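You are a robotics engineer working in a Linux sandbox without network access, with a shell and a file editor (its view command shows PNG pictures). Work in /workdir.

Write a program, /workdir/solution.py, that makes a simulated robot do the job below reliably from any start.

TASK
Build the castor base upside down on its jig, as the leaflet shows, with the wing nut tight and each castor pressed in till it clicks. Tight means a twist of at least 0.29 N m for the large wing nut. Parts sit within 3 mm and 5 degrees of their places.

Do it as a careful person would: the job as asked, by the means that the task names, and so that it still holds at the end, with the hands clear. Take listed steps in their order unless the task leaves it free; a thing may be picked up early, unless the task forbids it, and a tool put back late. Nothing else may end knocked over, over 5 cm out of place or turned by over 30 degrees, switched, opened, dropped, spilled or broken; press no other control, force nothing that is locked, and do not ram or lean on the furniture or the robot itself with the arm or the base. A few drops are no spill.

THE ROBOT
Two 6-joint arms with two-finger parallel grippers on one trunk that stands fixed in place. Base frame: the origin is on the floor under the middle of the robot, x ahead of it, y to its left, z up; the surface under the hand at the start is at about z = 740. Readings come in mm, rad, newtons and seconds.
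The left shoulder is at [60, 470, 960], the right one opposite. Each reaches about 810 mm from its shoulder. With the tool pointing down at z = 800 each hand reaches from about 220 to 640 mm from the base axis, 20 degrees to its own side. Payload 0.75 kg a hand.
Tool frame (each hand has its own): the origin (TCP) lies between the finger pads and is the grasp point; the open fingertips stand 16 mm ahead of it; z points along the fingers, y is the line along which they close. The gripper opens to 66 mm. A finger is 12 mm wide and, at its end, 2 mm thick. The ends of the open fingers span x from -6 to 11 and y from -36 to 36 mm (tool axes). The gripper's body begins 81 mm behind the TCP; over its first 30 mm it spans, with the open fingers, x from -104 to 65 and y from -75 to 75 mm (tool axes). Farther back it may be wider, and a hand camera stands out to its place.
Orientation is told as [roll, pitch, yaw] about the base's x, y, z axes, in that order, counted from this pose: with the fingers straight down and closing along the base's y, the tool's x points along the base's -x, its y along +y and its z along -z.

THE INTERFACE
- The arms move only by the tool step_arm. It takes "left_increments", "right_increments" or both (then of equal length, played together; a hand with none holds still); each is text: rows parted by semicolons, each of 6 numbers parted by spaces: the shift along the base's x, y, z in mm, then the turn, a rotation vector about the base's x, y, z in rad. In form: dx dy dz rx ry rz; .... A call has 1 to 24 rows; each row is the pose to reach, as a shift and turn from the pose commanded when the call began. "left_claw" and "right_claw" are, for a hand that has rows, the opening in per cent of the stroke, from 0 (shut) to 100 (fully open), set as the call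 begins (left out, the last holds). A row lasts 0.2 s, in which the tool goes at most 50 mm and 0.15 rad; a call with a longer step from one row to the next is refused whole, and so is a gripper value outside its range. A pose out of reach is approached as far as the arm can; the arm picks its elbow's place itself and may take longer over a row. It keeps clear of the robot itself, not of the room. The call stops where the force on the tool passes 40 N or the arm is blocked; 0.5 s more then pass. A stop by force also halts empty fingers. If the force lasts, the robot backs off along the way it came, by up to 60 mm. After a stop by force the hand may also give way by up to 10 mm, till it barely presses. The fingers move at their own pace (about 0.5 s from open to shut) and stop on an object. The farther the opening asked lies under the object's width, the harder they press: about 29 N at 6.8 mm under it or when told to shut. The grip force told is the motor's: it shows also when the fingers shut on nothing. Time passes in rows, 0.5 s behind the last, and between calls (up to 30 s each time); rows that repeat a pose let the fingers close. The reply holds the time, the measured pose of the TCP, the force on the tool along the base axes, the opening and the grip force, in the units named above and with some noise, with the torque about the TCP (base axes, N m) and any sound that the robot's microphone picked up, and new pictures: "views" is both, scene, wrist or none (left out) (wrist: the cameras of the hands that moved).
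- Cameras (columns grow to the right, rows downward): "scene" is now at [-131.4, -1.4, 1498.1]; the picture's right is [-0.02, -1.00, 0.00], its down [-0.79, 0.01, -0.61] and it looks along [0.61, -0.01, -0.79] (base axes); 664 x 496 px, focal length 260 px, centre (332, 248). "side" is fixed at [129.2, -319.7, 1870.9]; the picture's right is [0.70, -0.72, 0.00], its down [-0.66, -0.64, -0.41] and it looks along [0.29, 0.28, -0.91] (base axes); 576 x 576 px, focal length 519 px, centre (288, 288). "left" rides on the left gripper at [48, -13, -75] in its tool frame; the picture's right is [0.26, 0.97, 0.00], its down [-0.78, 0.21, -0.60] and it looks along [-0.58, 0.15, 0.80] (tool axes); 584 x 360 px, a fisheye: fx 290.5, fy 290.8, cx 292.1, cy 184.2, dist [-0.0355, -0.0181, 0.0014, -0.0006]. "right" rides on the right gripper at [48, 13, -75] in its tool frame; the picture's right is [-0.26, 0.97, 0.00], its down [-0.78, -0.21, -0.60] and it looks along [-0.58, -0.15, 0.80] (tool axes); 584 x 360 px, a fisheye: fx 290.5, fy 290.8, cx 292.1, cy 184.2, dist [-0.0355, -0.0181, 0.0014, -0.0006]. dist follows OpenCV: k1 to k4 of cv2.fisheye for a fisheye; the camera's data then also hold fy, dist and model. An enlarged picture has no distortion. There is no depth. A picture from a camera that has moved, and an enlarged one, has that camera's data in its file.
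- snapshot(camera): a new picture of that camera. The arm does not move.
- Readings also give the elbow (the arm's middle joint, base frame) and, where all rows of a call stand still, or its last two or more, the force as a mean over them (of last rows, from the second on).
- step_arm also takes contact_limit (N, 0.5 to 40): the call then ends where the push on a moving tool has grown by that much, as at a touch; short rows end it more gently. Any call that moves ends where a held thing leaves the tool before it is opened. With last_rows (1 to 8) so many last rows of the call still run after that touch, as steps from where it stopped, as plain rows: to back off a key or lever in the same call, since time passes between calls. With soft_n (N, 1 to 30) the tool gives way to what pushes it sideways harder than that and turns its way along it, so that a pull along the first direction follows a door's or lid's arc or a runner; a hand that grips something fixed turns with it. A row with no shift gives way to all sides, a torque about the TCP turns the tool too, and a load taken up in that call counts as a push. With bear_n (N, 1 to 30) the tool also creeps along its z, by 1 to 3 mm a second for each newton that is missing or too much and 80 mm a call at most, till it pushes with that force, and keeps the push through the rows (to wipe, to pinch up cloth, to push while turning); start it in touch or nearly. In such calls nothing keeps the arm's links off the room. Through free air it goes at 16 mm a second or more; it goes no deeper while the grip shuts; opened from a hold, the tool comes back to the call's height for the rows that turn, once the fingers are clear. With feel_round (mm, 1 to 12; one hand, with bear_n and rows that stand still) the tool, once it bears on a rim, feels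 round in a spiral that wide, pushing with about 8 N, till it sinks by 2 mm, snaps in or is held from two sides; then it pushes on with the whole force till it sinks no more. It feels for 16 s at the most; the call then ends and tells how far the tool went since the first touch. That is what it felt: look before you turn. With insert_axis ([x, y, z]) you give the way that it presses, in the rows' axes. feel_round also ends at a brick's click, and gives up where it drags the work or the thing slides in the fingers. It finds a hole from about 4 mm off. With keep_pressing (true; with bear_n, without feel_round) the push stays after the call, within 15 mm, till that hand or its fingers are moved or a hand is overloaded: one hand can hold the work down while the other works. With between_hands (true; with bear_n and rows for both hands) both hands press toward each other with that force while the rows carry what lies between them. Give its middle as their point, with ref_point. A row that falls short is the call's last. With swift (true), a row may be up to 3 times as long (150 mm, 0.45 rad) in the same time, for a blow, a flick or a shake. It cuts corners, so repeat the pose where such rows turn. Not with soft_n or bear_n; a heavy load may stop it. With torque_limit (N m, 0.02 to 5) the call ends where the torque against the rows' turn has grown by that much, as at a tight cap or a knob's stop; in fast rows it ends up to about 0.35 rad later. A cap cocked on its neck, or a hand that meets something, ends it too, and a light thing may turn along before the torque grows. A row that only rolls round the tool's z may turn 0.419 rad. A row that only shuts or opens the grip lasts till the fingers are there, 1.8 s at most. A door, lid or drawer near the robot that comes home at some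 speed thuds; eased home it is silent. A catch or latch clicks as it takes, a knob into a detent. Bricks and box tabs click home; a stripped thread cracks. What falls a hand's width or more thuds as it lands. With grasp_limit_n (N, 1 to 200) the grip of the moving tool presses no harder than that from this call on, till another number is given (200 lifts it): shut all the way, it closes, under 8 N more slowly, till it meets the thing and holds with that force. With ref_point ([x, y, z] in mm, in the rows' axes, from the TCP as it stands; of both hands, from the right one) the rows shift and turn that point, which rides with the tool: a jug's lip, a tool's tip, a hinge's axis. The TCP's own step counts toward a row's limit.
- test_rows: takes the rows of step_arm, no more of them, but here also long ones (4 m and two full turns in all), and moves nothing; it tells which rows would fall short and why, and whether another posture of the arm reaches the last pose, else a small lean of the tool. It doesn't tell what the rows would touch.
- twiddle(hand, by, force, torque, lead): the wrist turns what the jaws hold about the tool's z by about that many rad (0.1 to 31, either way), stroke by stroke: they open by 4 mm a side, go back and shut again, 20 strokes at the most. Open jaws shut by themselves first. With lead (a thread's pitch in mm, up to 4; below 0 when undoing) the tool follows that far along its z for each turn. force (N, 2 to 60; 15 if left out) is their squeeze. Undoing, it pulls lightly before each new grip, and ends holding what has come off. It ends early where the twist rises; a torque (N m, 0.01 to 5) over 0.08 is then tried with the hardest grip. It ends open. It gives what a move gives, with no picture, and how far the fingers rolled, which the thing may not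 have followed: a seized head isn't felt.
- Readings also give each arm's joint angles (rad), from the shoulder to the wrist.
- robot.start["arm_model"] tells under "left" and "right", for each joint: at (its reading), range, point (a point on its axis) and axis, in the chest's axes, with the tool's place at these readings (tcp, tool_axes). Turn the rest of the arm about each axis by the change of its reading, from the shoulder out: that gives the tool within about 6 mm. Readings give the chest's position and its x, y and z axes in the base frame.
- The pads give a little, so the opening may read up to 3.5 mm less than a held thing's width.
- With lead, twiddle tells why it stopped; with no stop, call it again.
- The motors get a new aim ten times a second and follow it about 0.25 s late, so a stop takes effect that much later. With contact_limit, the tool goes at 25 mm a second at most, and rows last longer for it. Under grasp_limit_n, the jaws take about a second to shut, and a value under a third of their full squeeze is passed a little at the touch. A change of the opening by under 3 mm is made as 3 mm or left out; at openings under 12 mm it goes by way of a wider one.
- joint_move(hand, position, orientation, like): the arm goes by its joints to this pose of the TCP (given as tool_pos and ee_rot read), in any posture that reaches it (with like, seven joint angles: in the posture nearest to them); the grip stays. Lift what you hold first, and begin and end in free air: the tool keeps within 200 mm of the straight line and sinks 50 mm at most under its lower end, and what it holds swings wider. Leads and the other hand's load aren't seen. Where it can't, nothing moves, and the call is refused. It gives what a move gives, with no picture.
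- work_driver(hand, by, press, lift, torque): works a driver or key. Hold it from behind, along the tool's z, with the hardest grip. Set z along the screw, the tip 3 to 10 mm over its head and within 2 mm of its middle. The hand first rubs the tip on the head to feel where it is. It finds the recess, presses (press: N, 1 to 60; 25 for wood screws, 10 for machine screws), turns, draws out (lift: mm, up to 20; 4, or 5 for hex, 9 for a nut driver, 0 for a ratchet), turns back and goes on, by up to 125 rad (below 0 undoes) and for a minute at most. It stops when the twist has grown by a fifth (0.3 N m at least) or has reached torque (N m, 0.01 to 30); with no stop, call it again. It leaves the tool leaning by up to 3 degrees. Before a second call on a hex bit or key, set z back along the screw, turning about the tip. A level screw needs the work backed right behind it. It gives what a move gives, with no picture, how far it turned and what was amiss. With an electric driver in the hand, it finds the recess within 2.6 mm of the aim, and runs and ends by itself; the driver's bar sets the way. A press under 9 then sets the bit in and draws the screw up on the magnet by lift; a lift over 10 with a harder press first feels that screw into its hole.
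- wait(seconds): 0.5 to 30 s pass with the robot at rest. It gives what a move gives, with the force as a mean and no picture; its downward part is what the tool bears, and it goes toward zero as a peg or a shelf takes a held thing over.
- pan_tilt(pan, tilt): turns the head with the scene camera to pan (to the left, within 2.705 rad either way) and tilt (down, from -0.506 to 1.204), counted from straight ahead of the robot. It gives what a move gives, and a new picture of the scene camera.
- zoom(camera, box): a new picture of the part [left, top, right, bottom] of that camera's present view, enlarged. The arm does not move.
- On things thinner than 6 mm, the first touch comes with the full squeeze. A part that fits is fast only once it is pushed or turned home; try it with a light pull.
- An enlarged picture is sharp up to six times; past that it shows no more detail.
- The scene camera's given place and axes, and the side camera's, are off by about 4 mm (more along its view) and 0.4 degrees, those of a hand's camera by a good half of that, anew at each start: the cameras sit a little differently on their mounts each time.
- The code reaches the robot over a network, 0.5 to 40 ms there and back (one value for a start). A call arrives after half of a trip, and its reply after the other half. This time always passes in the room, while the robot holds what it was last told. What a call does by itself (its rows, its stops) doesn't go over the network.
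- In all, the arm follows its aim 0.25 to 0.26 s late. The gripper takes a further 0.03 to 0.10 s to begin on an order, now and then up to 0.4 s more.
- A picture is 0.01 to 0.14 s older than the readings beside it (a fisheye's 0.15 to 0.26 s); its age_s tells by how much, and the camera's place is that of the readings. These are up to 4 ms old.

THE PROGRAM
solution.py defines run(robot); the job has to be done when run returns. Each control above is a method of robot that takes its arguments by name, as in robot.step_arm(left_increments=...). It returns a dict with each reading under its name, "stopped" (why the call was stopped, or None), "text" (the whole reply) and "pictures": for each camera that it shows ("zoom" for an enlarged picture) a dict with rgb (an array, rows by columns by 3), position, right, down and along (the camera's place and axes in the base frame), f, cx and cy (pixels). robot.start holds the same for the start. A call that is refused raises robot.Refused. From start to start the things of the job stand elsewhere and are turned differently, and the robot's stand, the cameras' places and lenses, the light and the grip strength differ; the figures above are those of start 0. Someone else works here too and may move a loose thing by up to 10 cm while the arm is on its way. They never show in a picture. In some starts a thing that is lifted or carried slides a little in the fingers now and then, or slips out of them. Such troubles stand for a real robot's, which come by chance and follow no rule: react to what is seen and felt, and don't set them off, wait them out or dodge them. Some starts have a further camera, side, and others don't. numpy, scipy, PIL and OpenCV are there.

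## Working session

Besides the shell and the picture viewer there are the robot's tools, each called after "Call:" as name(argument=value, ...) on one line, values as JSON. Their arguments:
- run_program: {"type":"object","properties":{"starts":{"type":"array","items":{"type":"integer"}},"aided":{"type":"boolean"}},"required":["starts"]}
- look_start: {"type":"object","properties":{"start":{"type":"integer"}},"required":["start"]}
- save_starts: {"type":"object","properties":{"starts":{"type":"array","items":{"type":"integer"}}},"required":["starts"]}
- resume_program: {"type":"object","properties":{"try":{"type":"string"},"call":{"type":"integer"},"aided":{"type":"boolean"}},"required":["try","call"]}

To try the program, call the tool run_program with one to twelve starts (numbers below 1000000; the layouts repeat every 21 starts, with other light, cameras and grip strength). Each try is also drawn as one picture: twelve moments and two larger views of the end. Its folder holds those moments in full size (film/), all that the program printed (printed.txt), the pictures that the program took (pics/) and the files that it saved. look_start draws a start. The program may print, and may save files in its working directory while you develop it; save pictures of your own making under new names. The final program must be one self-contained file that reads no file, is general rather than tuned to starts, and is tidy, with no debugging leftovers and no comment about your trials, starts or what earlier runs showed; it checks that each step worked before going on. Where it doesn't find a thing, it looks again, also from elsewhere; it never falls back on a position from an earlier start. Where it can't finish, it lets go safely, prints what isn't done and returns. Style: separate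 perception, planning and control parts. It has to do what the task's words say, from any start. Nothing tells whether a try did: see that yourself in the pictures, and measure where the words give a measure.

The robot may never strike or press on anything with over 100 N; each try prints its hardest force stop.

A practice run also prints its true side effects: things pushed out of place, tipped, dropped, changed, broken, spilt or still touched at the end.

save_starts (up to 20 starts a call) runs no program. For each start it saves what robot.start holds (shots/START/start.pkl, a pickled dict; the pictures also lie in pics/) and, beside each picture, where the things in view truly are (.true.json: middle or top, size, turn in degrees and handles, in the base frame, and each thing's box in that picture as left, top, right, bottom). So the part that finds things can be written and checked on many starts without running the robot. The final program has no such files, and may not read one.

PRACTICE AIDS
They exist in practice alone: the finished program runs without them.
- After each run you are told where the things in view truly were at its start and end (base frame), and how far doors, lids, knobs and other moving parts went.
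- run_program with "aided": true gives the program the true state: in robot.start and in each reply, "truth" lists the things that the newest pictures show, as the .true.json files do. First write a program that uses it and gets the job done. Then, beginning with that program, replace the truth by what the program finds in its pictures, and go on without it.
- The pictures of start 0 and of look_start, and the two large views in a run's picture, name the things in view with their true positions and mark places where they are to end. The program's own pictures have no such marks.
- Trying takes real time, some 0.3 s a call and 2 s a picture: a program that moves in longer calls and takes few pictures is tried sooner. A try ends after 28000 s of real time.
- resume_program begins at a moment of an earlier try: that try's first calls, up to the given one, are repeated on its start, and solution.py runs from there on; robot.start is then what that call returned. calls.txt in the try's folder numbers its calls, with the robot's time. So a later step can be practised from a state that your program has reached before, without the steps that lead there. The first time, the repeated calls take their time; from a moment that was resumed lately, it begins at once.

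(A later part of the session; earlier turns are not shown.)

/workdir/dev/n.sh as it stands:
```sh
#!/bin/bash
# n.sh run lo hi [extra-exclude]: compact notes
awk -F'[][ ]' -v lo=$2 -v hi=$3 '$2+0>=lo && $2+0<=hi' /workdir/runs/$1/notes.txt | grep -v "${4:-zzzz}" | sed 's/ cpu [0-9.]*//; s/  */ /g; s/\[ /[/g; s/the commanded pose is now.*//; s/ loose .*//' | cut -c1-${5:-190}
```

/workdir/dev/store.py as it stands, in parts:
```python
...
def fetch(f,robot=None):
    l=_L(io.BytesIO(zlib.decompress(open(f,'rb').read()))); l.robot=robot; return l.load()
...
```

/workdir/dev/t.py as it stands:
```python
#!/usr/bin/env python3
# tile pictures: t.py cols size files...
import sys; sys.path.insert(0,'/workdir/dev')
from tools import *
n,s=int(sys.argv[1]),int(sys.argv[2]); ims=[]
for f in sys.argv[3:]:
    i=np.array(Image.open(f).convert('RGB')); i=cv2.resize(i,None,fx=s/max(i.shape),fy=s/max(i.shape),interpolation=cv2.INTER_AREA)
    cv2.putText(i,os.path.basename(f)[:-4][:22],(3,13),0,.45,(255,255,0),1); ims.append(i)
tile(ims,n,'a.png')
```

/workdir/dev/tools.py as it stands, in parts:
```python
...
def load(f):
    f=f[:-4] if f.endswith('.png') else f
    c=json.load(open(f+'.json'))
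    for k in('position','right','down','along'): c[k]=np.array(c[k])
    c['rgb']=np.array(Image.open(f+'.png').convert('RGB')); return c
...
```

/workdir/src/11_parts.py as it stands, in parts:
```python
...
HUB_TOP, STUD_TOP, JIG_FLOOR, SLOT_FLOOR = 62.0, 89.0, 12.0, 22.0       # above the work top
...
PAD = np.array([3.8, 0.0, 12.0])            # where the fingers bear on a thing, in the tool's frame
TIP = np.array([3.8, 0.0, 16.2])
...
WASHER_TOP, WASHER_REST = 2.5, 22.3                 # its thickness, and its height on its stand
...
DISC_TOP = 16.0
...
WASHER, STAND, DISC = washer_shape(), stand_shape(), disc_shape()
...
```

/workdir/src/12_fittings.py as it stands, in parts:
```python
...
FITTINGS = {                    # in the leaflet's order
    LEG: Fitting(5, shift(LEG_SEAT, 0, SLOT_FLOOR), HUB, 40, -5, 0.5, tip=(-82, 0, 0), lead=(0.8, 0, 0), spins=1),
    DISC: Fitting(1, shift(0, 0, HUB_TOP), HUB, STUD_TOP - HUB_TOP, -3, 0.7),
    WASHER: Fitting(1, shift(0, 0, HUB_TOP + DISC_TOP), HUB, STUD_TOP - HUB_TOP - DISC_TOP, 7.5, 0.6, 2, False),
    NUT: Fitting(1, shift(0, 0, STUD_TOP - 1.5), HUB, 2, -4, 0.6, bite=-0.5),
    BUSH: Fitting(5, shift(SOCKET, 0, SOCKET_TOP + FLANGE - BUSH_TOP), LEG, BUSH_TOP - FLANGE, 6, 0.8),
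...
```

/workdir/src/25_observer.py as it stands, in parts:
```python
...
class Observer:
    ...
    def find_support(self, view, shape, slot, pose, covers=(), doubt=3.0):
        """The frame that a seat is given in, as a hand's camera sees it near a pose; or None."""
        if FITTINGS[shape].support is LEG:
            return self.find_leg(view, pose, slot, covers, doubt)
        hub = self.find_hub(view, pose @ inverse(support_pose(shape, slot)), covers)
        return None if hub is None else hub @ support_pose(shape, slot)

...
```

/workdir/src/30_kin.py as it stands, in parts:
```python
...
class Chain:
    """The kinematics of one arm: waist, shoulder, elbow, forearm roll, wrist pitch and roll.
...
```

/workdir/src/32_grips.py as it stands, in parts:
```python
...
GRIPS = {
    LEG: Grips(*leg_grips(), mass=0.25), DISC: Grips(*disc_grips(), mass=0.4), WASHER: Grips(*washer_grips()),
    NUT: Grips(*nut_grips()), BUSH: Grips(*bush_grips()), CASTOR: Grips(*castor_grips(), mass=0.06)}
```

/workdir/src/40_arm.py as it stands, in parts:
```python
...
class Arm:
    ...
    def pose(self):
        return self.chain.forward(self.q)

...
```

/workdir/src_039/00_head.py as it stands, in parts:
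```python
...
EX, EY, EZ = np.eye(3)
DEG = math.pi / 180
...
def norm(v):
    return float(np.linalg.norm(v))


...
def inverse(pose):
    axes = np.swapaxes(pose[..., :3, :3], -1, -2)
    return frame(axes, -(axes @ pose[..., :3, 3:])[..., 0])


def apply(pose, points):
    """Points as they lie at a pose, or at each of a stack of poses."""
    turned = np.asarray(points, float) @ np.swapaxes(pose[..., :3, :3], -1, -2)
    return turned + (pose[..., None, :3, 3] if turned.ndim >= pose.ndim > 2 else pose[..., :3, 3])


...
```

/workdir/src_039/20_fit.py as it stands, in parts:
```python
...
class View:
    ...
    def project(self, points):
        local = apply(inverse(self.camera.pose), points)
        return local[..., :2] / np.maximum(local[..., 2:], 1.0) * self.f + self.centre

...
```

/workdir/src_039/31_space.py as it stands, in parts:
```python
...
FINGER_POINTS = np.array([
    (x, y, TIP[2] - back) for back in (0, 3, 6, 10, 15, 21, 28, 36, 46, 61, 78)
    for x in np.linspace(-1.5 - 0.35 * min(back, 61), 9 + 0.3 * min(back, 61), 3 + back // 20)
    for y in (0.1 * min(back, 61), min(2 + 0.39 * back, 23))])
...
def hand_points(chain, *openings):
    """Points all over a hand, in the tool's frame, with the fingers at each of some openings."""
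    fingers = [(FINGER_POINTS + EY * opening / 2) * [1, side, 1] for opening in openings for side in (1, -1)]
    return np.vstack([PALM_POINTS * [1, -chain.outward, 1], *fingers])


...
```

Call:
run_program(starts=[95,23,25,27])

```text
start 95: the program ran to its end; ended at 1834 s after 1660 calls; force stops 2, the hardest at 46 N; side effects: none; picture: runs/040_start95/film.png
truly, at the start (base frame, mm): stool leg middle [402.0, 80.0, 760.0], turned -168.0 degrees; castor bush middle [492.0, -608.0, 752.0], turned -153.0 degrees; stool leg middle [341.0, 277.0, 760.0], turned 128.0 degrees; castor bush middle [663.0, -288.0, 752.0], turned -48.0 degrees; stool leg middle [449.0, 232.0, 760.0], turned 91.0 degrees; castor bush middle [351.0, -170.0, 764.0], turned 88.0 degrees; stool leg middle [543.0, 238.0, 760.0], turned 91.0 degrees; castor bush middle [513.0, -664.0, 752.0], turned -106.0 degrees; stool leg middle [702.0, 269.0, 760.0], turned 114.0 degrees; castor bush middle [502.0, -269.0, 764.0], turned 165.0 degrees; clamp disc middle [729.0, -463.0, 748.0], turned 77.0 degrees; clamp washer middle [330.0, -400.0, 763.0], turned -90.0 degrees; stool castor middle [407.0, -401.0, 761.0], turned 40.0 degrees; stool castor middle [550.0, -431.0, 761.0], turned 124.0 degrees; stool castor middle [614.0, -492.0, 761.0], turned 139.0 degrees; stool castor middle [743.0, -412.0, 751.0], turned 95.0 degrees
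truly, at the end (base frame, mm): stool leg middle [379.0, -111.0, 782.0], turned 169.0 degrees; castor bush middle [492.0, -608.0, 752.0], turned -153.0 degrees; stool leg middle [435.0, -239.0, 782.0], turned -122.0 degrees; castor bush middle [637.0, -424.0, 752.0], turned 45.0 degrees; stool leg middle [583.0, -225.0, 782.0], turned -47.0 degrees; castor bush middle [445.0, -643.0, 752.0], turned 71.0 degrees; stool leg middle [611.0, -83.0, 782.0], turned 25.0 degrees; castor bush middle [513.0, -664.0, 752.0], turned -106.0 degrees; stool leg middle [485.0, -13.0, 782.0], turned 97.0 degrees; castor bush middle [592.0, -638.0, 752.0], turned 74.0 degrees; clamp disc middle [499.0, -135.0, 810.0], turned 49.0 degrees; clamp washer middle [323.0, -393.0, 766.0], turned -140.0 degrees; stool castor middle [407.0, -401.0, 761.0], turned 40.0 degrees; stool castor middle [550.0, -431.0, 761.0], turned 124.0 degrees; stool castor middle [614.0, -492.0, 761.0], turned 139.0 degrees; stool castor middle [734.0, -604.0, 761.0], turned -90.0 degrees
Trying again: no way was found to take the bush.
Trying again: the left arm stopped: stopped in row 5 (left hand): the held thing left the tool; the commanded pose is now the measured one.
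Trying again: the fingers met something on their way down.
Trying again: the washer does not go into its seat.
Trying again: no place was found for the washer.
Trying again: the washer does not go into its seat.
Trying again: no place was found for the washer.
Trying again: no way was found to take the washer.
Trying again: the fingers did not close on the washer as planned.
Not done: 1 x washer not fitted; 1 x wing nut not fitted; 5 x bush not fitted; 5 x castor not fitted; wing nut not tight.

start 23: the program ran to its end; ended at 1095 s after 965 calls; force stops 0; side effects: none; picture: runs/040_start23/film.png
truly, at the start (base frame, mm): stool leg middle [346.0, 357.0, 760.0], turned 102.0 degrees; castor bush middle [273.0, -368.0, 752.0], turned 140.0 degrees; stool leg middle [376.0, 193.0, 760.0], turned -4.0 degrees; castor bush middle [557.0, -516.0, 752.0], turned 41.0 degrees; stool leg middle [446.0, 368.0, 760.0], turned 90.0 degrees; castor bush middle [620.0, -98.0, 764.0], turned -107.0 degrees; stool leg middle [521.0, 344.0, 760.0], turned 85.0 degrees; castor bush middle [676.0, -425.0, 752.0], turned 23.0 degrees; stool leg middle [692.0, 320.0, 760.0], turned 179.0 degrees; castor bush middle [456.0, -156.0, 764.0], turned 12.0 degrees; clamp disc middle [702.0, -330.0, 748.0], turned -71.0 degrees; clamp washer middle [330.0, -300.0, 763.0], turned -90.0 degrees; stool castor middle [497.0, -283.0, 761.0], turned -131.0 degrees; stool castor middle [631.0, -353.0, 761.0], turned -128.0 degrees; stool castor middle [625.0, -507.0, 761.0], turned 36.0 degrees; stool castor middle [695.0, -253.0, 761.0], turned -99.0 degrees
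truly, at the end (base frame, mm): stool leg middle [542.0, -150.0, 782.0], turned -70.0 degrees; castor bush middle [340.0, -146.0, 790.0], turned 145.0 degrees; stool leg middle [402.0, 39.0, 782.0], turned 143.0 degrees; castor bush middle [567.0, -218.0, 790.0], turned 156.0 degrees; stool leg middle [623.0, -36.0, 782.0], turned -1.0 degrees; castor bush middle [564.0, 150.0, 790.0], turned 130.0 degrees; stool leg middle [540.0, 82.0, 782.0], turned 71.0 degrees; castor bush middle [345.0, 84.0, 790.0], turned 83.0 degrees; stool leg middle [400.0, -105.0, 782.0], turned -145.0 degrees; castor bush middle [696.0, -38.0, 790.0], turned -178.0 degrees; clamp disc middle [500.0, -34.0, 810.0], turned 85.0 degrees; clamp washer middle [501.0, -35.0, 819.0], turned -74.0 degrees; stool castor middle [563.0, 136.0, 810.0], turned -93.0 degrees; stool castor middle [354.0, -142.0, 810.0], turned 17.0 degrees; stool castor middle [692.0, -51.0, 810.0], turned -106.0 degrees; stool castor middle [553.0, -223.0, 810.0], turned -158.0 degrees
Trying again: the right arm stopped: stopped in row 3 (right hand): the held thing left the tool; the commanded pose is now the measured one.
The castor base is built.

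start 25: the program ran to its end; ended at 1290 s after 1122 calls; force stops 0; side effects: none; picture: runs/040_start25/film.png
truly, at the start (base frame, mm): stool leg middle [343.0, 216.0, 760.0], turned 85.0 degrees; castor bush middle [399.0, -7.0, 764.0], turned -140.0 degrees; stool leg middle [429.0, 286.0, 760.0], turned 85.0 degrees; castor bush middle [443.0, -125.0, 764.0], turned 148.0 degrees; stool leg middle [499.0, 361.0, 760.0], turned 85.0 degrees; castor bush middle [558.0, -166.0, 764.0], turned 10.0 degrees; stool leg middle [729.0, 319.0, 760.0], turned -66.0 degrees; castor bush middle [613.0, -177.0, 764.0], turned 130.0 degrees; stool leg middle [583.0, 407.0, 760.0], turned -80.0 degrees; castor bush middle [571.0, -419.0, 752.0], turned 163.0 degrees; clamp disc middle [682.0, -311.0, 748.0], turned -107.0 degrees; clamp washer middle [380.0, -300.0, 763.0], turned -90.0 degrees; stool castor middle [667.0, -521.0, 761.0], turned -106.0 degrees; stool castor middle [352.0, -436.0, 761.0], turned -93.0 degrees; stool castor middle [683.0, -405.0, 761.0], turned -172.0 degrees; stool castor middle [333.0, -359.0, 761.0], turned 170.0 degrees
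truly, at the end (base frame, mm): stool leg middle [589.0, -151.0, 782.0], turned -71.0 degrees; castor bush middle [746.0, -42.0, 790.0], turned 33.0 degrees; stool leg middle [592.0, 81.0, 782.0], turned 69.0 degrees; castor bush middle [618.0, 149.0, 790.0], turned 158.0 degrees; stool leg middle [673.0, -39.0, 782.0], turned -3.0 degrees; castor bush middle [398.0, 86.0, 790.0], turned 111.0 degrees; stool leg middle [449.0, -103.0, 782.0], turned -147.0 degrees; castor bush middle [389.0, -143.0, 790.0], turned -57.0 degrees; stool leg middle [454.0, 41.0, 782.0], turned 141.0 degrees; castor bush middle [613.0, -219.0, 790.0], turned -71.0 degrees; clamp disc middle [550.0, -34.0, 810.0], turned 58.0 degrees; clamp washer middle [550.0, -34.0, 819.0], turned -177.0 degrees; stool castor middle [390.0, -157.0, 810.0], turned -86.0 degrees; stool castor middle [411.0, 85.0, 810.0], turned -6.0 degrees; stool castor middle [626.0, -225.0, 810.0], turned -24.0 degrees; stool castor middle [753.0, -30.0, 810.0], turned 59.0 degrees
The castor base is built.

start 27: the program ran to its end; ended at 1538 s after 1376 calls; force stops 0; side effects: none; picture: runs/040_start27/film.png
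truly, at the start (base frame, mm): stool leg middle [329.0, 413.0, 760.0], turned 88.0 degrees; castor bush middle [535.0, -264.0, 752.0], turned 53.0 degrees; stool leg middle [282.0, 213.0, 760.0], turned -91.0 degrees; castor bush middle [478.0, -359.0, 752.0], turned 115.0 degrees; stool leg middle [445.0, 321.0, 760.0], turned 78.0 degrees; castor bush middle [461.0, -242.0, 752.0], turned 27.0 degrees; stool leg middle [541.0, 403.0, 760.0], turned 91.0 degrees; castor bush middle [707.0, -170.0, 752.0], turned 5.0 degrees; stool leg middle [666.0, 295.0, 760.0], turned -140.0 degrees; castor bush middle [559.0, -114.0, 764.0], turned -171.0 degrees; clamp disc middle [665.0, -250.0, 748.0], turned -90.0 degrees; clamp washer middle [330.0, -250.0, 763.0], turned -90.0 degrees; stool castor middle [300.0, -455.0, 761.0], turned -95.0 degrees; stool castor middle [379.0, -219.0, 761.0], turned -6.0 degrees; stool castor middle [484.0, -501.0, 761.0], turned 66.0 degrees; stool castor middle [560.0, -458.0, 761.0], turned 50.0 degrees
truly, at the end (base frame, mm): stool leg middle [381.0, -11.0, 782.0], turned -168.0 degrees; castor bush middle [535.0, -264.0, 752.0], turned 53.0 degrees; stool leg middle [494.0, -108.0, 782.0], turned -93.0 degrees; castor bush middle [478.0, -359.0, 752.0], turned 115.0 degrees; stool leg middle [613.0, -35.0, 782.0], turned -24.0 degrees; castor bush middle [461.0, -242.0, 752.0], turned 27.0 degrees; stool leg middle [583.0, 106.0, 782.0], turned 48.0 degrees; castor bush middle [707.0, -170.0, 752.0], turned 5.0 degrees; stool leg middle [439.0, 121.0, 782.0], turned 120.0 degrees; castor bush middle [391.0, -504.0, 752.0], turned 20.0 degrees; clamp disc middle [500.0, 15.0, 810.0], turned -60.0 degrees; clamp washer middle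 [320.0, -553.0, 755.0], turned 162.0 degrees; stool castor middle [300.0, -455.0, 761.0], turned -95.0 degrees; stool castor middle [378.0, -208.0, 761.0], turned -13.0 degrees; stool castor middle [484.0, -501.0, 761.0], turned 66.0 degrees; stool castor middle [560.0, -458.0, 761.0], turned 50.0 degrees
Trying again: the left arm stopped: stopped in row 4 (left hand): the held thing left the tool; the commanded pose is now the measured one.
Trying again: the washer does not go into its seat.
Trying again: no place was found for the washer.
Trying again: the fingers did not close on the washer as planned.
Trying again: no way was found to take the washer.
Not done: 1 x washer not fitted; 1 x wing nut not fitted; 5 x bush not fitted; 5 x castor not fitted; wing nut not tight.
```

```bash
cd /workdir; grep -n "MOVE.*washer" runs/040_start95/notes.txt runs/040_start27/notes.txt | cut -c1-130; n=$(grep -m1 "MOVE.*washer" runs/040_start27/notes.txt | sed 's/^\[\([0-9]*\).*/\1/'); dev/n.sh 040_start27 $n $((n+190)) "sync" 200
```

```text
runs/040_start95/notes.txt:284:[545 682s] MOVE right washer [ 337.7 -396.4  763. ] cost 2.3 
runs/040_start95/notes.txt:343:[656 778s] MOVE right washer [ 338.  -395.7  763. ] cost 2.4 
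runs/040_start95/notes.txt:390:[739 855s] MOVE right washer [ 337.3 -396.1  764.9] cost 2.8 
runs/040_start95/notes.txt:399:[765 885s] MOVE right washer [ 338.5 -395.8  761.8] cost 2.7 
runs/040_start95/notes.txt:407:[787 899s] MOVE right washer [ 504.3 -307.4  762.2] cost 8.2 
runs/040_start95/notes.txt:418:[818 933s] MOVE right washer [ 496.1 -335.1  762.4] cost 5.8 
runs/040_start95/notes.txt:432:[852 962s] MOVE right washer [ 337.9 -394.   765.6] cost 2.7 
runs/040_start95/notes.txt:462:[918 1029s] MOVE right washer [ 631.5 -280.5  805.4] cost 0.6 
runs/040_start95/notes.txt:517:[1044 1172s] MOVE right washer [ 337.3 -396.1  764.9] cost 2.8 
runs/040_start95/notes.txt:524:[1066 1193s] MOVE right washer [ 338.3 -395.5  762. ] cost 2.5 
runs/040_start95/notes.txt:537:[1098 1220s] MOVE right washer [ 337.9 -394.2  765.9] cost 2.7 
runs/040_start95/notes.txt:594:[1232 1362s] MOVE right washer [ 632.  -280.6  804.6] cost 1.1 
runs/040_start95/notes.txt:615:[1280 1412s] MOVE right washer [ 401.1 -293.6  803.3] cost 3.1 
runs/040_start95/notes.txt:623:[1302 1429s] MOVE right washer [ 335.8 -397.5  761.5] cost 2.4 
runs/040_start95/notes.txt:637:[1340 1467s] MOVE right washer [ 329.9 -387.5  770. ] cost 1.8 
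runs/040_start95/notes.txt:692:[1466 1608s] MOVE right washer [ 329.7 -387.6  770.3] cost 1.9 
runs/040_start95/notes.txt:717:[1522 1671s] MOVE right washer [ 631.6 -280.1  804.7] cost 1.1 
runs/040_start95/notes.txt:727:[1548 1696s] MOVE right washer [ 330.9 -395.4  768.1] cost 2.3 
runs/040_start27/notes.txt:234:[411 428s] MOVE right washer [ 344.3 -247.7  763.1] cost 4.6 
runs/040_start27/notes.txt:297:[528 530s] MOVE right washer [ 339.7 -248.   762.7] cost 4.7 
runs/040_start27/notes.txt:305:[550 552s] MOVE right washer [ 465.3 -175.7  803.9] cost 4.6 
runs/040_start27/notes.txt:314:[574 575s] MOVE left washer [317.9 -17.8 801.5] cost 4.9 
runs/040_start27/notes.txt:328:[608 616s] MOVE right washer [ 337.7 -250.1  760.9] cost 5.2 
runs/040_start27/notes.txt:339:[637 648s] MOVE right washer [ 466.3 -168.8  804.7] cost 4.3 
runs/040_start27/notes.txt:365:[695 717s] MOVE right washer [326.3 -40.3 762.9] cost 8.4 
runs/040_start27/notes.txt:373:[717 741s] MOVE right washer [ 465.2 -169.   805.2] cost 4.3 
runs/040_start27/notes.txt:384:[745 772s] MOVE left washer [315.4 -16.4 804.9] cost 2.0 
runs/040_start27/notes.txt:452:[898 993s] MOVE left washer [325.4 -33.1 770.1] cost 2.2 
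runs/040_start27/notes.txt:465:[933 1034s] MOVE left washer [520.2 224.1 762.3] cost 19.1 staging
runs/040_start27/notes.txt:477:[965 1072s] MOVE right washer [ 528.7 -181.3  762.4] cost 8.3 
runs/040_start27/notes.txt:489:[998 1111s] MOVE left washer [510.2 223.  762.3] cost 19.1 staging
runs/040_start27/notes.txt:548:[1132 1252s] MOVE right washer [ 537.7 -186.9  762.5] cost 6.5 
runs/040_start27/notes.txt:606:[1264 1404s] MOVE right washer [ 537.5 -187.   762.5] cost 5.6 
[411 428s] find_released clamp disc s0.70 n311 d[-0.2 1.3 0.1 -0. -0.4 0. ] 
[411 428s] seated_slot hub s0.73 n306 d[0.8 -2.7 1.9 -0.1 0.1 0. ] 0
[411 428s] FITTED clamp disc 0
[411 428s] MOVE right washer [344.3 -247.7 763.1] cost 4.6 
[415 432s] refine washer s0.79 n105 d[-4.4 -3.7 0.6 -0. 1. 0. ] 
[417 437s] refine washer s0.85 n78 d[0.4 2.4 -1.6 1. -0.2 -0. ] 
[417 437s] seated_slot None
[424 443s] grasp 50 tilt 23 q [0.62 0.64 1.72 0.09 1.23 0.07] miss [1. -1.2 -1.3 -0.6 0.5 0.4] width 28.8 of 30.0 F [0.5 0.2 12.7]
[425 444s] lift [1.7 2.5 29.8 1.1 -0.7 0.8] res 5.94
[429 451s] find_load washer s0.84 n77 d[-2.1 1. 0.4 0.7 0.1 -0. ] 
[429 451s] find_support hub LOST s0.00 n0 d[0. 0. 0. 0. 0. 0.] 
[429 451s] look miss [-2.9 1.1 26. ] rot [0.6 0.2 0.1] F [-0.5 -0.6 0. ] w 28.8 m 138
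[431 453s] find_load washer s0.84 n76 d[-0.1 -0. -0.2 -0.4 0.6 0. ] 
[431 453s] find_support hub LOST s0.00 n0 d[0. 0. 0. 0. 0. 0.] 
[431 453s] look miss [-28.5 46.6 24.9] rot [0.9 -0. 0.1] F [0.5 1.4 1.1] w 28.8 m 167
[433 455s] find_load washer s0.81 n76 d[-0. 0. -0. -0.5 0.5 -0. ] 
[433 455s] find_support hub s0.60 n233 d[-4.6 -1.3 -2.7 0.4 -0. -0. ] 
[433 455s] look miss [29.3 -42. 29. ] rot [-0.1 0.4 -0.2] F [8.6 5.4 -1.1] w 28.8 m 108
[439 459s] find_load washer s0.84 n76 d[0. 0. -0.2 -0.4 0.3 -0. ] 
[439 459s] find_support hub s0.59 n196 d[-0.9 1.1 1.3 -0. -0.3 -0. ] 
[439 459s] look miss [1.2 -1.3 12.2] rot [-0.4 0.4 0.3] F [-2.2 -1.8 -0.9] w 28.8 m 143
[445 463s] find_load washer s0.84 n76 d[-0. -0. 0.1 0.8 0.1 0. ] 
[445 463s] find_support hub s0.59 n186 d[0.2 -0.4 0.1 -0. -0.1 -0. ] 
[445 463s] look miss [1.7 1.3 16.3] rot [0.1 0.2 -0.1] F [5.7 6.1 -0.3] w 28.8 m 149
[448 465s] find_load washer s0.84 n77 d[0. 0. -0.1 -0.6 0.8 -0. ] 
[448 465s] find_support hub s0.58 n200 d[-0.3 0.1 0. 0. -0. -0. ] 
[448 465s] look miss [0. -0.1 12.9] rot [-0.4 0.5 0.3] F [5.4 5.3 -0.9] w 28.8 m 144
[450 466s] find_load washer s0.84 n76 d[-0.1 -0. 0.2 1.4 -0.4 0. ] 
[450 466s] find_support hub s0.59 n201 d[0.6 0.2 -0.1 0.1 -0.1 -0. ] 
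[450 466s] look miss [1.5 1. 11.7] rot [0.8 -0.5 -0.2] F [7.1 8.1 -1.9] w 28.8 m 150
[458 472s] find_load washer s0.83 n77 d[0. 0. -0.2 -1.3 1.3 -0. ] 
[458 472s] find_support hub s0.57 n194 d[-0.4 0.2 0.4 -0. 0.1 -0. ] 
[458 472s] look miss [-0.1 0. 14.8] rot [-0.2 0.5 -0.3] F [-2.4 -3.6 -0.5] w 28.8 m 141
[460 473s] find_load washer s0.84 n77 d[-0. -0. 0. 0.5 0.3 0. ] 
[460 473s] find_support hub s0.59 n206 d[0.2 -0.3 -0.4 -0.1 0. -0. ] 
[460 473s] look miss [0.7 1.2 11.5] rot [0.5 -0.1 0.1] F [-0.9 -1.8 9.7] w 28.8 m 148
[466 477s] find_load washer s0.84 n77 d[-0. 0. -0.1 -1.2 1.2 -0. ] 
[466 477s] find_support hub s0.60 n186 d[0. 0.2 0.1 0.1 -0. -0. ] 
[466 477s] look miss [-0. 0.1 16.2] rot [-0.7 0.4 0.2] F [-3.3 -3.1 -0.9] w 28.8 m 140
[468 479s] find_load washer s0.84 n77 d[-0. -0. -0. 0.5 0.3 0. ] 
[468 479s] find_support hub s0.58 n202 d[-0.1 -0.1 -0. 0. -0. -0. ] 
[468 479s] look miss [0.1 -0.6 11.6] rot [0.5 -0.3 0.4] F [6.8 7.6 0.4] w 28.8 m 143
[476 484s] find_load washer s0.81 n76 d[-0. -0. -0. -0.4 0.5 -0. ] 
[476 484s] find_support hub s0.55 n198 d[-0.1 0.3 0.1 -0. 0.1 -0. ] 
[476 484s] look miss [-0.6 0.3 13.8] rot [0.2 -0.3 0.1] F [-1. -0.5 0.8] w 28.8 m 140
[481 487s] find_load washer s0.84 n77 d[0. 0. -0.1 -0.1 0.7 -0. ] 
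[481 487s] find_support hub s0.57 n187 d[0.4 -0.2 -0.2 -0. -0.1 -0. ] 
[481 487s] look miss [-0.3 -0.1 15.4] rot [-0. 0. -0.4] F [-5. -6.2 -0.4] w 28.8 m 140
[483 488s] find_load washer s0.84 n76 d[-0. 0. -0. -0. 0.2 0. ] 
[483 488s] find_support hub s0.58 n207 d[-0.1 -0.1 0. -0. -0. -0. ] 
[483 488s] look miss [0.1 1.2 11.6] rot [0.3 -0.2 -0.2] F [-5.1 -6. 10.2] w 28.8 m 147
[491 494s] find_load washer s0.83 n77 d[-0. -0. -0. -0.2 0.7 -0. ] 
[491 494s] find_support hub s0.56 n189 d[-0.2 0.1 0. -0. -0. -0. ] 
[491 494s] look miss [-0.3 -0.5 14.3] rot [-0.2 0.1 0.3] F [-2.3 -2.3 -0.9] w 28.8 m 135
[493 495s] find_load washer s0.84 n77 d[-0. 0. -0. 1.2 -0.2 0. ] 
[493 495s] find_support hub s0.58 n202 d[0.4 0. 0. 0.1 -0. -0. ] 
[493 495s] look miss [-0.1 -0.8 11.6] rot [0.6 -0.4 -0. ] F [-0.5 -0.2 8. ] w 28.8 m 142
[494 496s] TROUBLE Trouble the washer does not go into its seat ['fit_one', 'carry_out', '_', 'carry_out', 'seat', 'enter']
[507 516s] TROUBLE Trouble no place was found for the washer ['recover', 'put_down']
[524 522s] overview turned -101.5 fitted 6 missing {'washer': 1}
[528 530s] close_view turned -101.5 fitted 6 missing {}
[528 530s] MOVE right washer [339.7 -248. 762.7] cost 4.7 
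[530 536s] refine washer LOST s0.00 n0 d[0. 0. 0. 0. 0. 0.] 
[532 541s] close_view turned -101.5 fitted 6 missing {}
[532 541s] TROUBLE Mislaid the washer is not where it was ['fit_one', 'carry_out', '_', 'carry_out', 'sight']
[546 545s] overview turned -101.5 fitted 6 missing {'washer': 1}
[550 552s] close_view turned -101.5 fitted 6 missing {}
[550 552s] MOVE right washer [465.3 -175.7 803.9] cost 4.6 
[554 559s] refine washer LOST s0.00 n0 d[0. 0. 0. 0. 0. 0.] 
[556 563s] close_view turned -101.5 fitted 6 missing {}
[556 563s] TROUBLE Mislaid the washer is not where it was ['fit_one', 'carry_out', '_', 'carry_out', 'sight']
[570 567s] overview turned -101.5 fitted 6 missing {'washer': 1}
[574 575s] close_view turned -101.5 fitted 6 missing {}
[574 575s] MOVE left washer [317.9 -17.8 801.5] cost 4.9 
[580 586s] refine washer LOST s0.00 n0 d[0. 0. 0. 0. 0. 0.] 
[586 597s] close_view turned -101.5 fitted 6 missing {'washer': 1}
[586 597s] TROUBLE Mislaid the washer is not where it was ['fit_one', 'carry_out', '_', 'carry_out', 'sight']
[600 603s] overview turned -101.5 fitted 6 missing {'washer': 1}
```

```bash
cd /workdir && python3 dev/t.py 3 520 runs/040_start27/s/{0417,0429,0433,0448,0460,0493}.jpg
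```

```text
(no output)
```

View /workdir/viz/a.png

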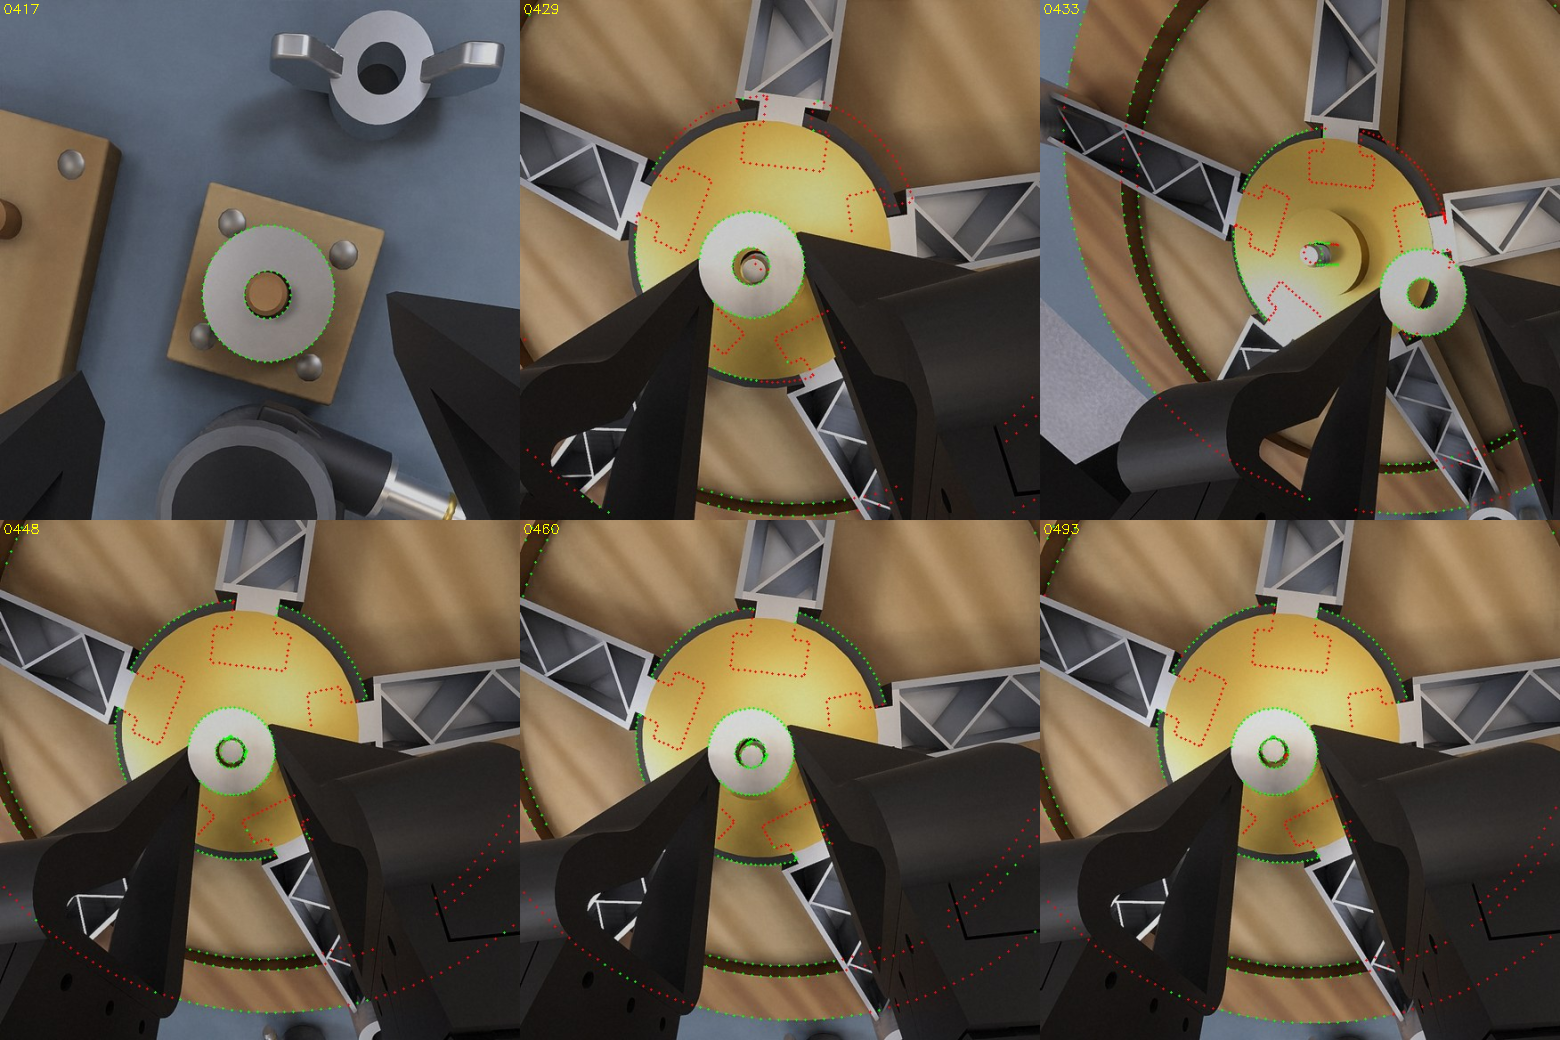

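```bash
cd /workdir && cat > /tmp/c.py <<'E'
import sys; sys.path.insert(0,'/workdir/dev')
from lib import *
print(FITTINGS[WASHER], STUD_TOP,HUB_TOP,DISC_TOP,WASHER_TOP,PAD,TIP)
class R: pass
for d,n in (('040_start27',460),('040_start27',429)):
    o,v,a=fetch('/workdir/runs/%s/o/%04d_find_load.pkl'%(d,n),R()); tool,load=a
    print(inverse(load.held).round(2)); p=apply(inverse(load.held),hand_points(Chain.__new__(Chain),28.8)) if 0 else apply(inverse(load.held),FINGER_POINTS+EY*14.4); print(p[np.argsort(p[:,2])[:4]].round(1))
print(GRIPS[WASHER].poses[50].round(2))
E
OMP_NUM_THREADS=1 python3 /tmp/c.py; for r in 040_start23 040_start25 040_start95 039_start85 039_start20 038_start52 038_start70; do n=$(grep -m1 "MOVE.*washer" runs/$r/notes.txt | sed 's/^\[\([0-9]*\).*/\1/'); echo $r; dev/n.sh $r $n $((n+60)) "sync\|find_\|refine\|seated\|lift" 150 | awk '{print} /FITTED washer|TROUBLE/{exit}' | tail -n +2; done
```

```text
Fitting(count=1, seat=array([[ 1.,  0.,  0.,  0.],
       [ 0.,  1.,  0.,  0.],
       [ 0.,  0.,  1., 78.],
       [ 0.,  0.,  0.,  1.]]), support=<lib.Shape object at 0x7f62b7545810>, entry=11.0, end=7.5, play=0.6, bite=2, firm=False, tip=(0, 0, 0), lead=(0, 0, 0), spins=24) 89.0 62.0 16.0 2.5 [ 3.8  0.  12. ] [ 3.8  0.  16.2]
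[[-0.8  -0.49 -0.35  5.92]
 [-0.46  0.87 -0.18  6.03]
 [ 0.39  0.01 -0.92 10.19]
 [ 0.    0.    0.    1.  ]]
[[ -5.6  16.3  -5.1]
 [ -6.6  18.   -5.1]
 [ -9.8  13.8  -3. ]
 [-10.8  15.6  -3. ]]
[[-0.8  -0.49 -0.35  7.05]
 [-0.46  0.87 -0.19  4.07]
 [ 0.39  0.   -0.92 10.38]
 [ 0.    0.    0.    1.  ]]
[[-4.5 14.2 -5. ]
 [-5.4 15.9 -5. ]
 [-8.6 11.8 -3. ]
 [-9.6 13.5 -3. ]]
[[-0.79 -0.5  -0.35  7.23]
 [-0.46  0.87 -0.2   4.18]
 [ 0.41  0.   -0.91  9.12]
 [ 0.    0.    0.    1.  ]]
040_start23
[372 429s] MOVE right washer [330.1 -298.8 763. ] cost 3.0 
[381 439s] grasp 182 tilt 24 q [0.36 0.48 2.03 0.38 0.95 -2.57] miss [-1. -0.3 0.1 -0.1 0.2 0. ] width 28.9 of 30.0 F [1.1 0.4 0.4]
[386 445s] look miss [-1. 2.5 26. ] rot [-0.7 -0.8 0.2] F [-0.6 -1. -0.8] w 28.9 m 108
[393 450s] look miss [0. 0.2 15.7] rot [-0.6 -0.3 0. ] F [0.6 -0.1 -0.4] w 28.9 m 130
[395 452s] look miss [0.4 0.1 7.7] rot [0.2 -0.7 -0.1] F [-1. -0.2 5.5] w 28.9 m 147
[396 453s] release [498.1 -32.8 818.6] off [0.4 0.1 7.8 -0.1 -0.1 0.2] tilt 24 q [0.73 0.82 1.1 0.18 0.85 -0.45] F [-5.3 -4.3 1.3]
[400 456s] FITTED washer 0
040_start25
[466 556s] MOVE right washer [376. -299.9 762.9] cost 3.8 
[475 566s] grasp 164 tilt 24 q [0.29 0.5 2. 0.48 0.84 -2.22] miss [-0.6 -0.1 -0.4 -0.1 -0.1 -0.1] width 28.8 of 30.0 F [-1.7 -0.5 0. ]
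[480 572s] look miss [-1.9 -0.1 21.5] rot [-1. -1. -0.] F [3.1 1.5 -0.7] w 28.8 m 121
[487 577s] look miss [-0.5 -0.7 14.9] rot [-1. -0.4 0.2] F [-4.3 -3.2 -1.2] w 28.8 m 133
[491 580s] look miss [0.1 -0. 14.5] rot [-0.3 -0.1 -0. ] F [0.4 1. 0.7] w 28.8 m 132
[493 581s] look miss [-0.4 -0.2 7.8] rot [-0.1 -0.2 -0.1] F [1.3 1.9 0.9] w 28.8 m 147
[494 582s] release [546.9 -34.6 817.6] off [-0.5 -0.3 7.5 0. 0.1 -0.1] tilt 24 q [0.72 0.96 0.84 0.07 0.92 -0.16] F [-5. -3.8 -0.2]
[498 585s] FITTED washer 0
040_start95
[545 682s] MOVE right washer [337.7 -396.4 763. ] cost 2.3 
[554 694s] grasp 47 tilt 8 q [0.3 0.31 2.31 -0.11 0.64 2.75] miss [-0.6 1.6 1.1 0.3 0.2 0.5] width 27.9 of 30.0 F [2.5 -1.8 1.3]
[559 702s] look miss [-0.4 -3.8 21.5] rot [-1.2 -0.3 0.3] F [-0.2 0.2 -0.6] w 27.9 m 122
[561 703s] look miss [-37.5 11. 20.4] rot [-1.5 0.1 0.5] F [5.3 4.8 -2.1] w 27.9 m 161
[569 710s] look miss [0.7 2. 15. ] rot [-0.1 -0.2 -0.1] F [1.3 1.5 0.2] w 27.9 m 133
[575 714s] look miss [0.3 0.1 14.5] rot [-0.1 0.3 -0.1] F [2.8 2. 0.1] w 27.9 m 133
[577 715s] look miss [0.7 -0.1 9.7] rot [-0.1 -0.3 0.3] F [-1.3 0.2 14. ] w 27.9 m 140
[585 721s] look miss [0.7 -0.5 14.1] rot [0.1 -0.2 0.1] F [-0.8 -0.9 -1.4] w 27.9 m 133
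[589 723s] look miss [0.3 -0.2 14.6] rot [0.1 -0.1 0.2] F [-1.3 -0.5 -1.5] w 27.9 m 134
[591 725s] look miss [0.7 -0. 10. ] rot [0.1 -0.1 -0.1] F [-1.6 -0.5 5.7] w 27.9 m 140
[598 730s] look miss [-0.1 -0.4 14.1] rot [0.2 0. -0.1] F [0.1 0.5 -0.1] w 27.9 m 135
[600 731s] look miss [0.6 0.3 10. ] rot [0.2 -0.4 -0.1] F [-1.7 -1.8 9.5] w 27.9 m 140
039_start85
[444 510s] MOVE right washer [324.8 -352.8 762.9] cost 2.6 
[452 520s] grasp 11 tilt 9 q [0.38 0.34 2.24 0.1 0.68 -2.75] miss [0.2 0.6 0.5 0.1 0.2 -0.1] width 28.8 of 30.0 F [3.2 1. -0.4]
[457 528s] look miss [-0.2 -0.6 22.4] rot [0. 0.5 -0.1] F [1.9 0.5 0.4] w 28.8 m 120
[462 532s] look miss [0. -0. 15.] rot [0.2 0.3 0.1] F [-4.9 -3.9 -1.5] w 28.8 m 130
[464 533s] look miss [0.5 0.4 6.2] rot [0.2 0. 0.1] F [0.7 1.7 11.7] w 28.8 m 143
[465 534s] release [498.9 -89. 818.3] off [0.3 0. 7. -0. -0. 0.1] tilt 8 q [0.73 0.86 0.97 -0. 1.14 -0.09] F [8.2 6.4 -1.5]
[469 537s] FITTED washer 0
039_start20
[464 540s] MOVE right washer [334.1 -354. 763.1] cost 2.6 
[475 550s] grasp 46 tilt 5 q [0.38 0.34 2.22 0.06 0.69 0.03] miss [-1. -0.3 0.1 -0.4 0.7 0.3] width 28.6 of 30.0 F [1.3 1.1 0.5]
[481 560s] look miss [-2.1 -1. 24.3] rot [0.3 -0.4 -0.1] F [-3.5 -3.4 -0.7] w 28.6 m 121
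[487 564s] look miss [-0.2 -0.2 14. ] rot [0.1 -0.1 -0.2] F [1.1 -0.2 -0.5] w 28.6 m 135
[489 565s] look miss [-0.1 0. 5.6] rot [0.2 -0.2 0. ] F [2. 0.8 4. ] w 28.6 m 145
[490 566s] release [506.6 -88.7 818.2] off [0.3 0.3 7.1 -0. 0. -0.1] tilt 6 q [0.71 0.89 0.91 0.02 1.27 -2.77] F [-6.2 -5.5 0.3]
[494 570s] FITTED washer 0
038_start52
[463 525s] MOVE right washer [336.8 -348.2 763. ] cost 2.7 
[472 536s] grasp 148 tilt 17 q [0.23 0.35 2.24 0.43 0.73 -2.27] miss [-0.5 -0.5 -0.2 -0.1 -0.3 0.5] width 28.8 of 30.0 F [1.2 0.4 0.2]
[477 542s] look miss [-2.4 -0.1 26. ] rot [-0.4 -0.4 0.4] F [-4.3 -3.3 -1. ] w 28.8 m 116
[483 546s] look miss [-0.1 -0. 13.9] rot [-0.5 0. -0.3] F [-1.8 -3.3 0.2] w 28.8 m 134
[485 547s] look miss [0.5 1.3 10.8] rot [-0.5 0.1 -0.2] F [-2.9 -3.1 9.2] w 28.8 m 137
[493 553s] look miss [0.1 -0.7 15.9] rot [-0.3 0.3 -0. ] F [2. 1.2 -1.4] w 28.8 m 131
[499 557s] look miss [-0.4 -0.1 15.2] rot [-0.1 0.4 0.1] F [-0.4 -0.6 -1.1] w 28.8 m 133
[501 558s] look miss [-0.2 -0.7 6.7] rot [0.1 -0.1 0.1] F [0.2 0.4 4. ] w 28.8 m 150
[502 559s] release [506.7 -81.8 818.4] off [-0.5 -0.5 7.1 -0.2 0.3 0.2] tilt 17 q [0.69 0.78 1.14 0.07 0.98 -0.26] F [-5.1 -3.3 0. ]
[506 563s] FITTED washer 0
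038_start70
[522 586s] MOVE right washer [333.7 -349.6 763.1] cost 2.7 
[531 596s] grasp 148 tilt 16 q [0.24 0.32 2.31 0.46 0.62 -2.12] miss [-0.1 0.6 0. 0.1 -0. 0. ] width 28.1 of 30.0 F [2. 0.9 -0.5]
[536 603s] look miss [-2.2 0.9 25.5] rot [-0.2 -0.8 0.2] F [0.7 0.8 0.6] w 28.1 m 122
[543 608s] look miss [-0.1 0. 15.1] rot [-0.3 0.4 0. ] F [2.4 2. -0.8] w 28.1 m 138
[545 609s] look miss [-0.3 -0.4 6.7] rot [-0.2 0.1 0.1] F [1. 2.1 7.4] w 28.1 m 155
[546 610s] release [505. -84.4 818.4] off [-0.2 -0.4 6.8 0.1 0.3 0.3] tilt 16 q [0.7 0.79 1.13 0.05 0.99 -0.3 ] F [3.6 2. -1.6]
[550 614s] FITTED washer 0
```

```bash
cd /workdir && cat > /tmp/c.py <<'E'
import sys; sys.path.insert(0,'/workdir/dev')
from lib import *
class R: pass
ims=[]
for d,n in [('040_start27',k) for k in (450,460,468,483,493)]+[('040_start95',k) for k in (575,577,591,600)]+[('040_start25',493)]:
    o,v,a=fetch('/workdir/runs/%s/o/%04d_find_support.pkl'%(d,n),R()); w=a[3][0]
    hub=o.find_support(v,*a); 
    p=v.project(apply(w.pose,[0,0,2.5])); r=int(11*v.f/norm(w.centre-v.camera.pose[:3,3])); x,y=p.round().astype(int); S=320/(2*r)
    im=cv2.resize(v.rgb[y-r:y+r,x-r:x+r],(320,320),interpolation=cv2.INTER_CUBIC); im2=im.copy()
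    t=np.arange(40)*9*DEG; c=np.c_[np.cos(t),np.sin(t),0*t]
    for pts,col in ((apply(w.pose,c*5.5+[0,0,2.5]),(0,255,0)),(apply(hub,c*4.0+[0,0,89]),(255,0,0))):
        for q in v.project(pts): cv2.circle(im2,tuple(((q-[x-r,y-r]+.5)*S).astype(int)),1,col,-1)
    ims.append(np.vstack([im,im2])); print(d,n,r,(apply(inverse(hub),w.pose[:3,3])).round(1))
cv2.imwrite('/workdir/viz/a.png',np.vstack([np.hstack(ims[:5]),np.hstack(ims[5:])])[...,::-1])
E
OMP_NUM_THREADS=1 python3 /tmp/c.py; grep -n "def washer_shape" -A12 src/11_parts.py; grep -n "STUD_TOP" src/11_parts.py
```

```text
040_start27 450 34 [-1.4  1.4 89.7]
040_start27 460 34 [-1.3  0.6 89.5]
040_start27 468 34 [ 0.5  0.3 89.6]
040_start27 483 34 [-1.3 -0.  89.6]
040_start27 493 34 [ 0.7  0.1 89.6]
040_start95 575 40 [-0.2  0.2 92.5]
040_start95 577 36 [-0.1  0.7 87.7]
040_start95 591 37 [-0.2  0.6 88. ]
040_start95 600 37 [-0.5  0.5 88. ]
040_start25 493 37 [ 0.2 -0.4 85.8]
156:def washer_shape():
157-    washer = Shape(1.5, "washer")
158-    washer.ring(15, WASHER_TOP)
159-    washer.ring(15, 0, -1)
160-    washer.ring(5.3, WASHER_TOP, outward=-1)
161-    for k in range(6):
162-        washer.block((5.3, 14), (-5.3, 5.3), (0, WASHER_TOP), turn(EZ, k * math.pi / 3))
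163-    return washer
164-
165-
166-def stand_shape():
167-    """The washer's stand."""
168-    stand = Shape(2.0, "stand")
3:HUB_TOP, STUD_TOP, JIG_FLOOR, SLOT_FLOOR = 62.0, 89.0, 12.0, 22.0       # above the work top
24:    hub.wall(4.85, HUB_TOP + 1, STUD_TOP - 1.5)
25:    hub.ring(4.0, STUD_TOP)
26:    hub.drum(4.9, HUB_TOP, STUD_TOP)
```

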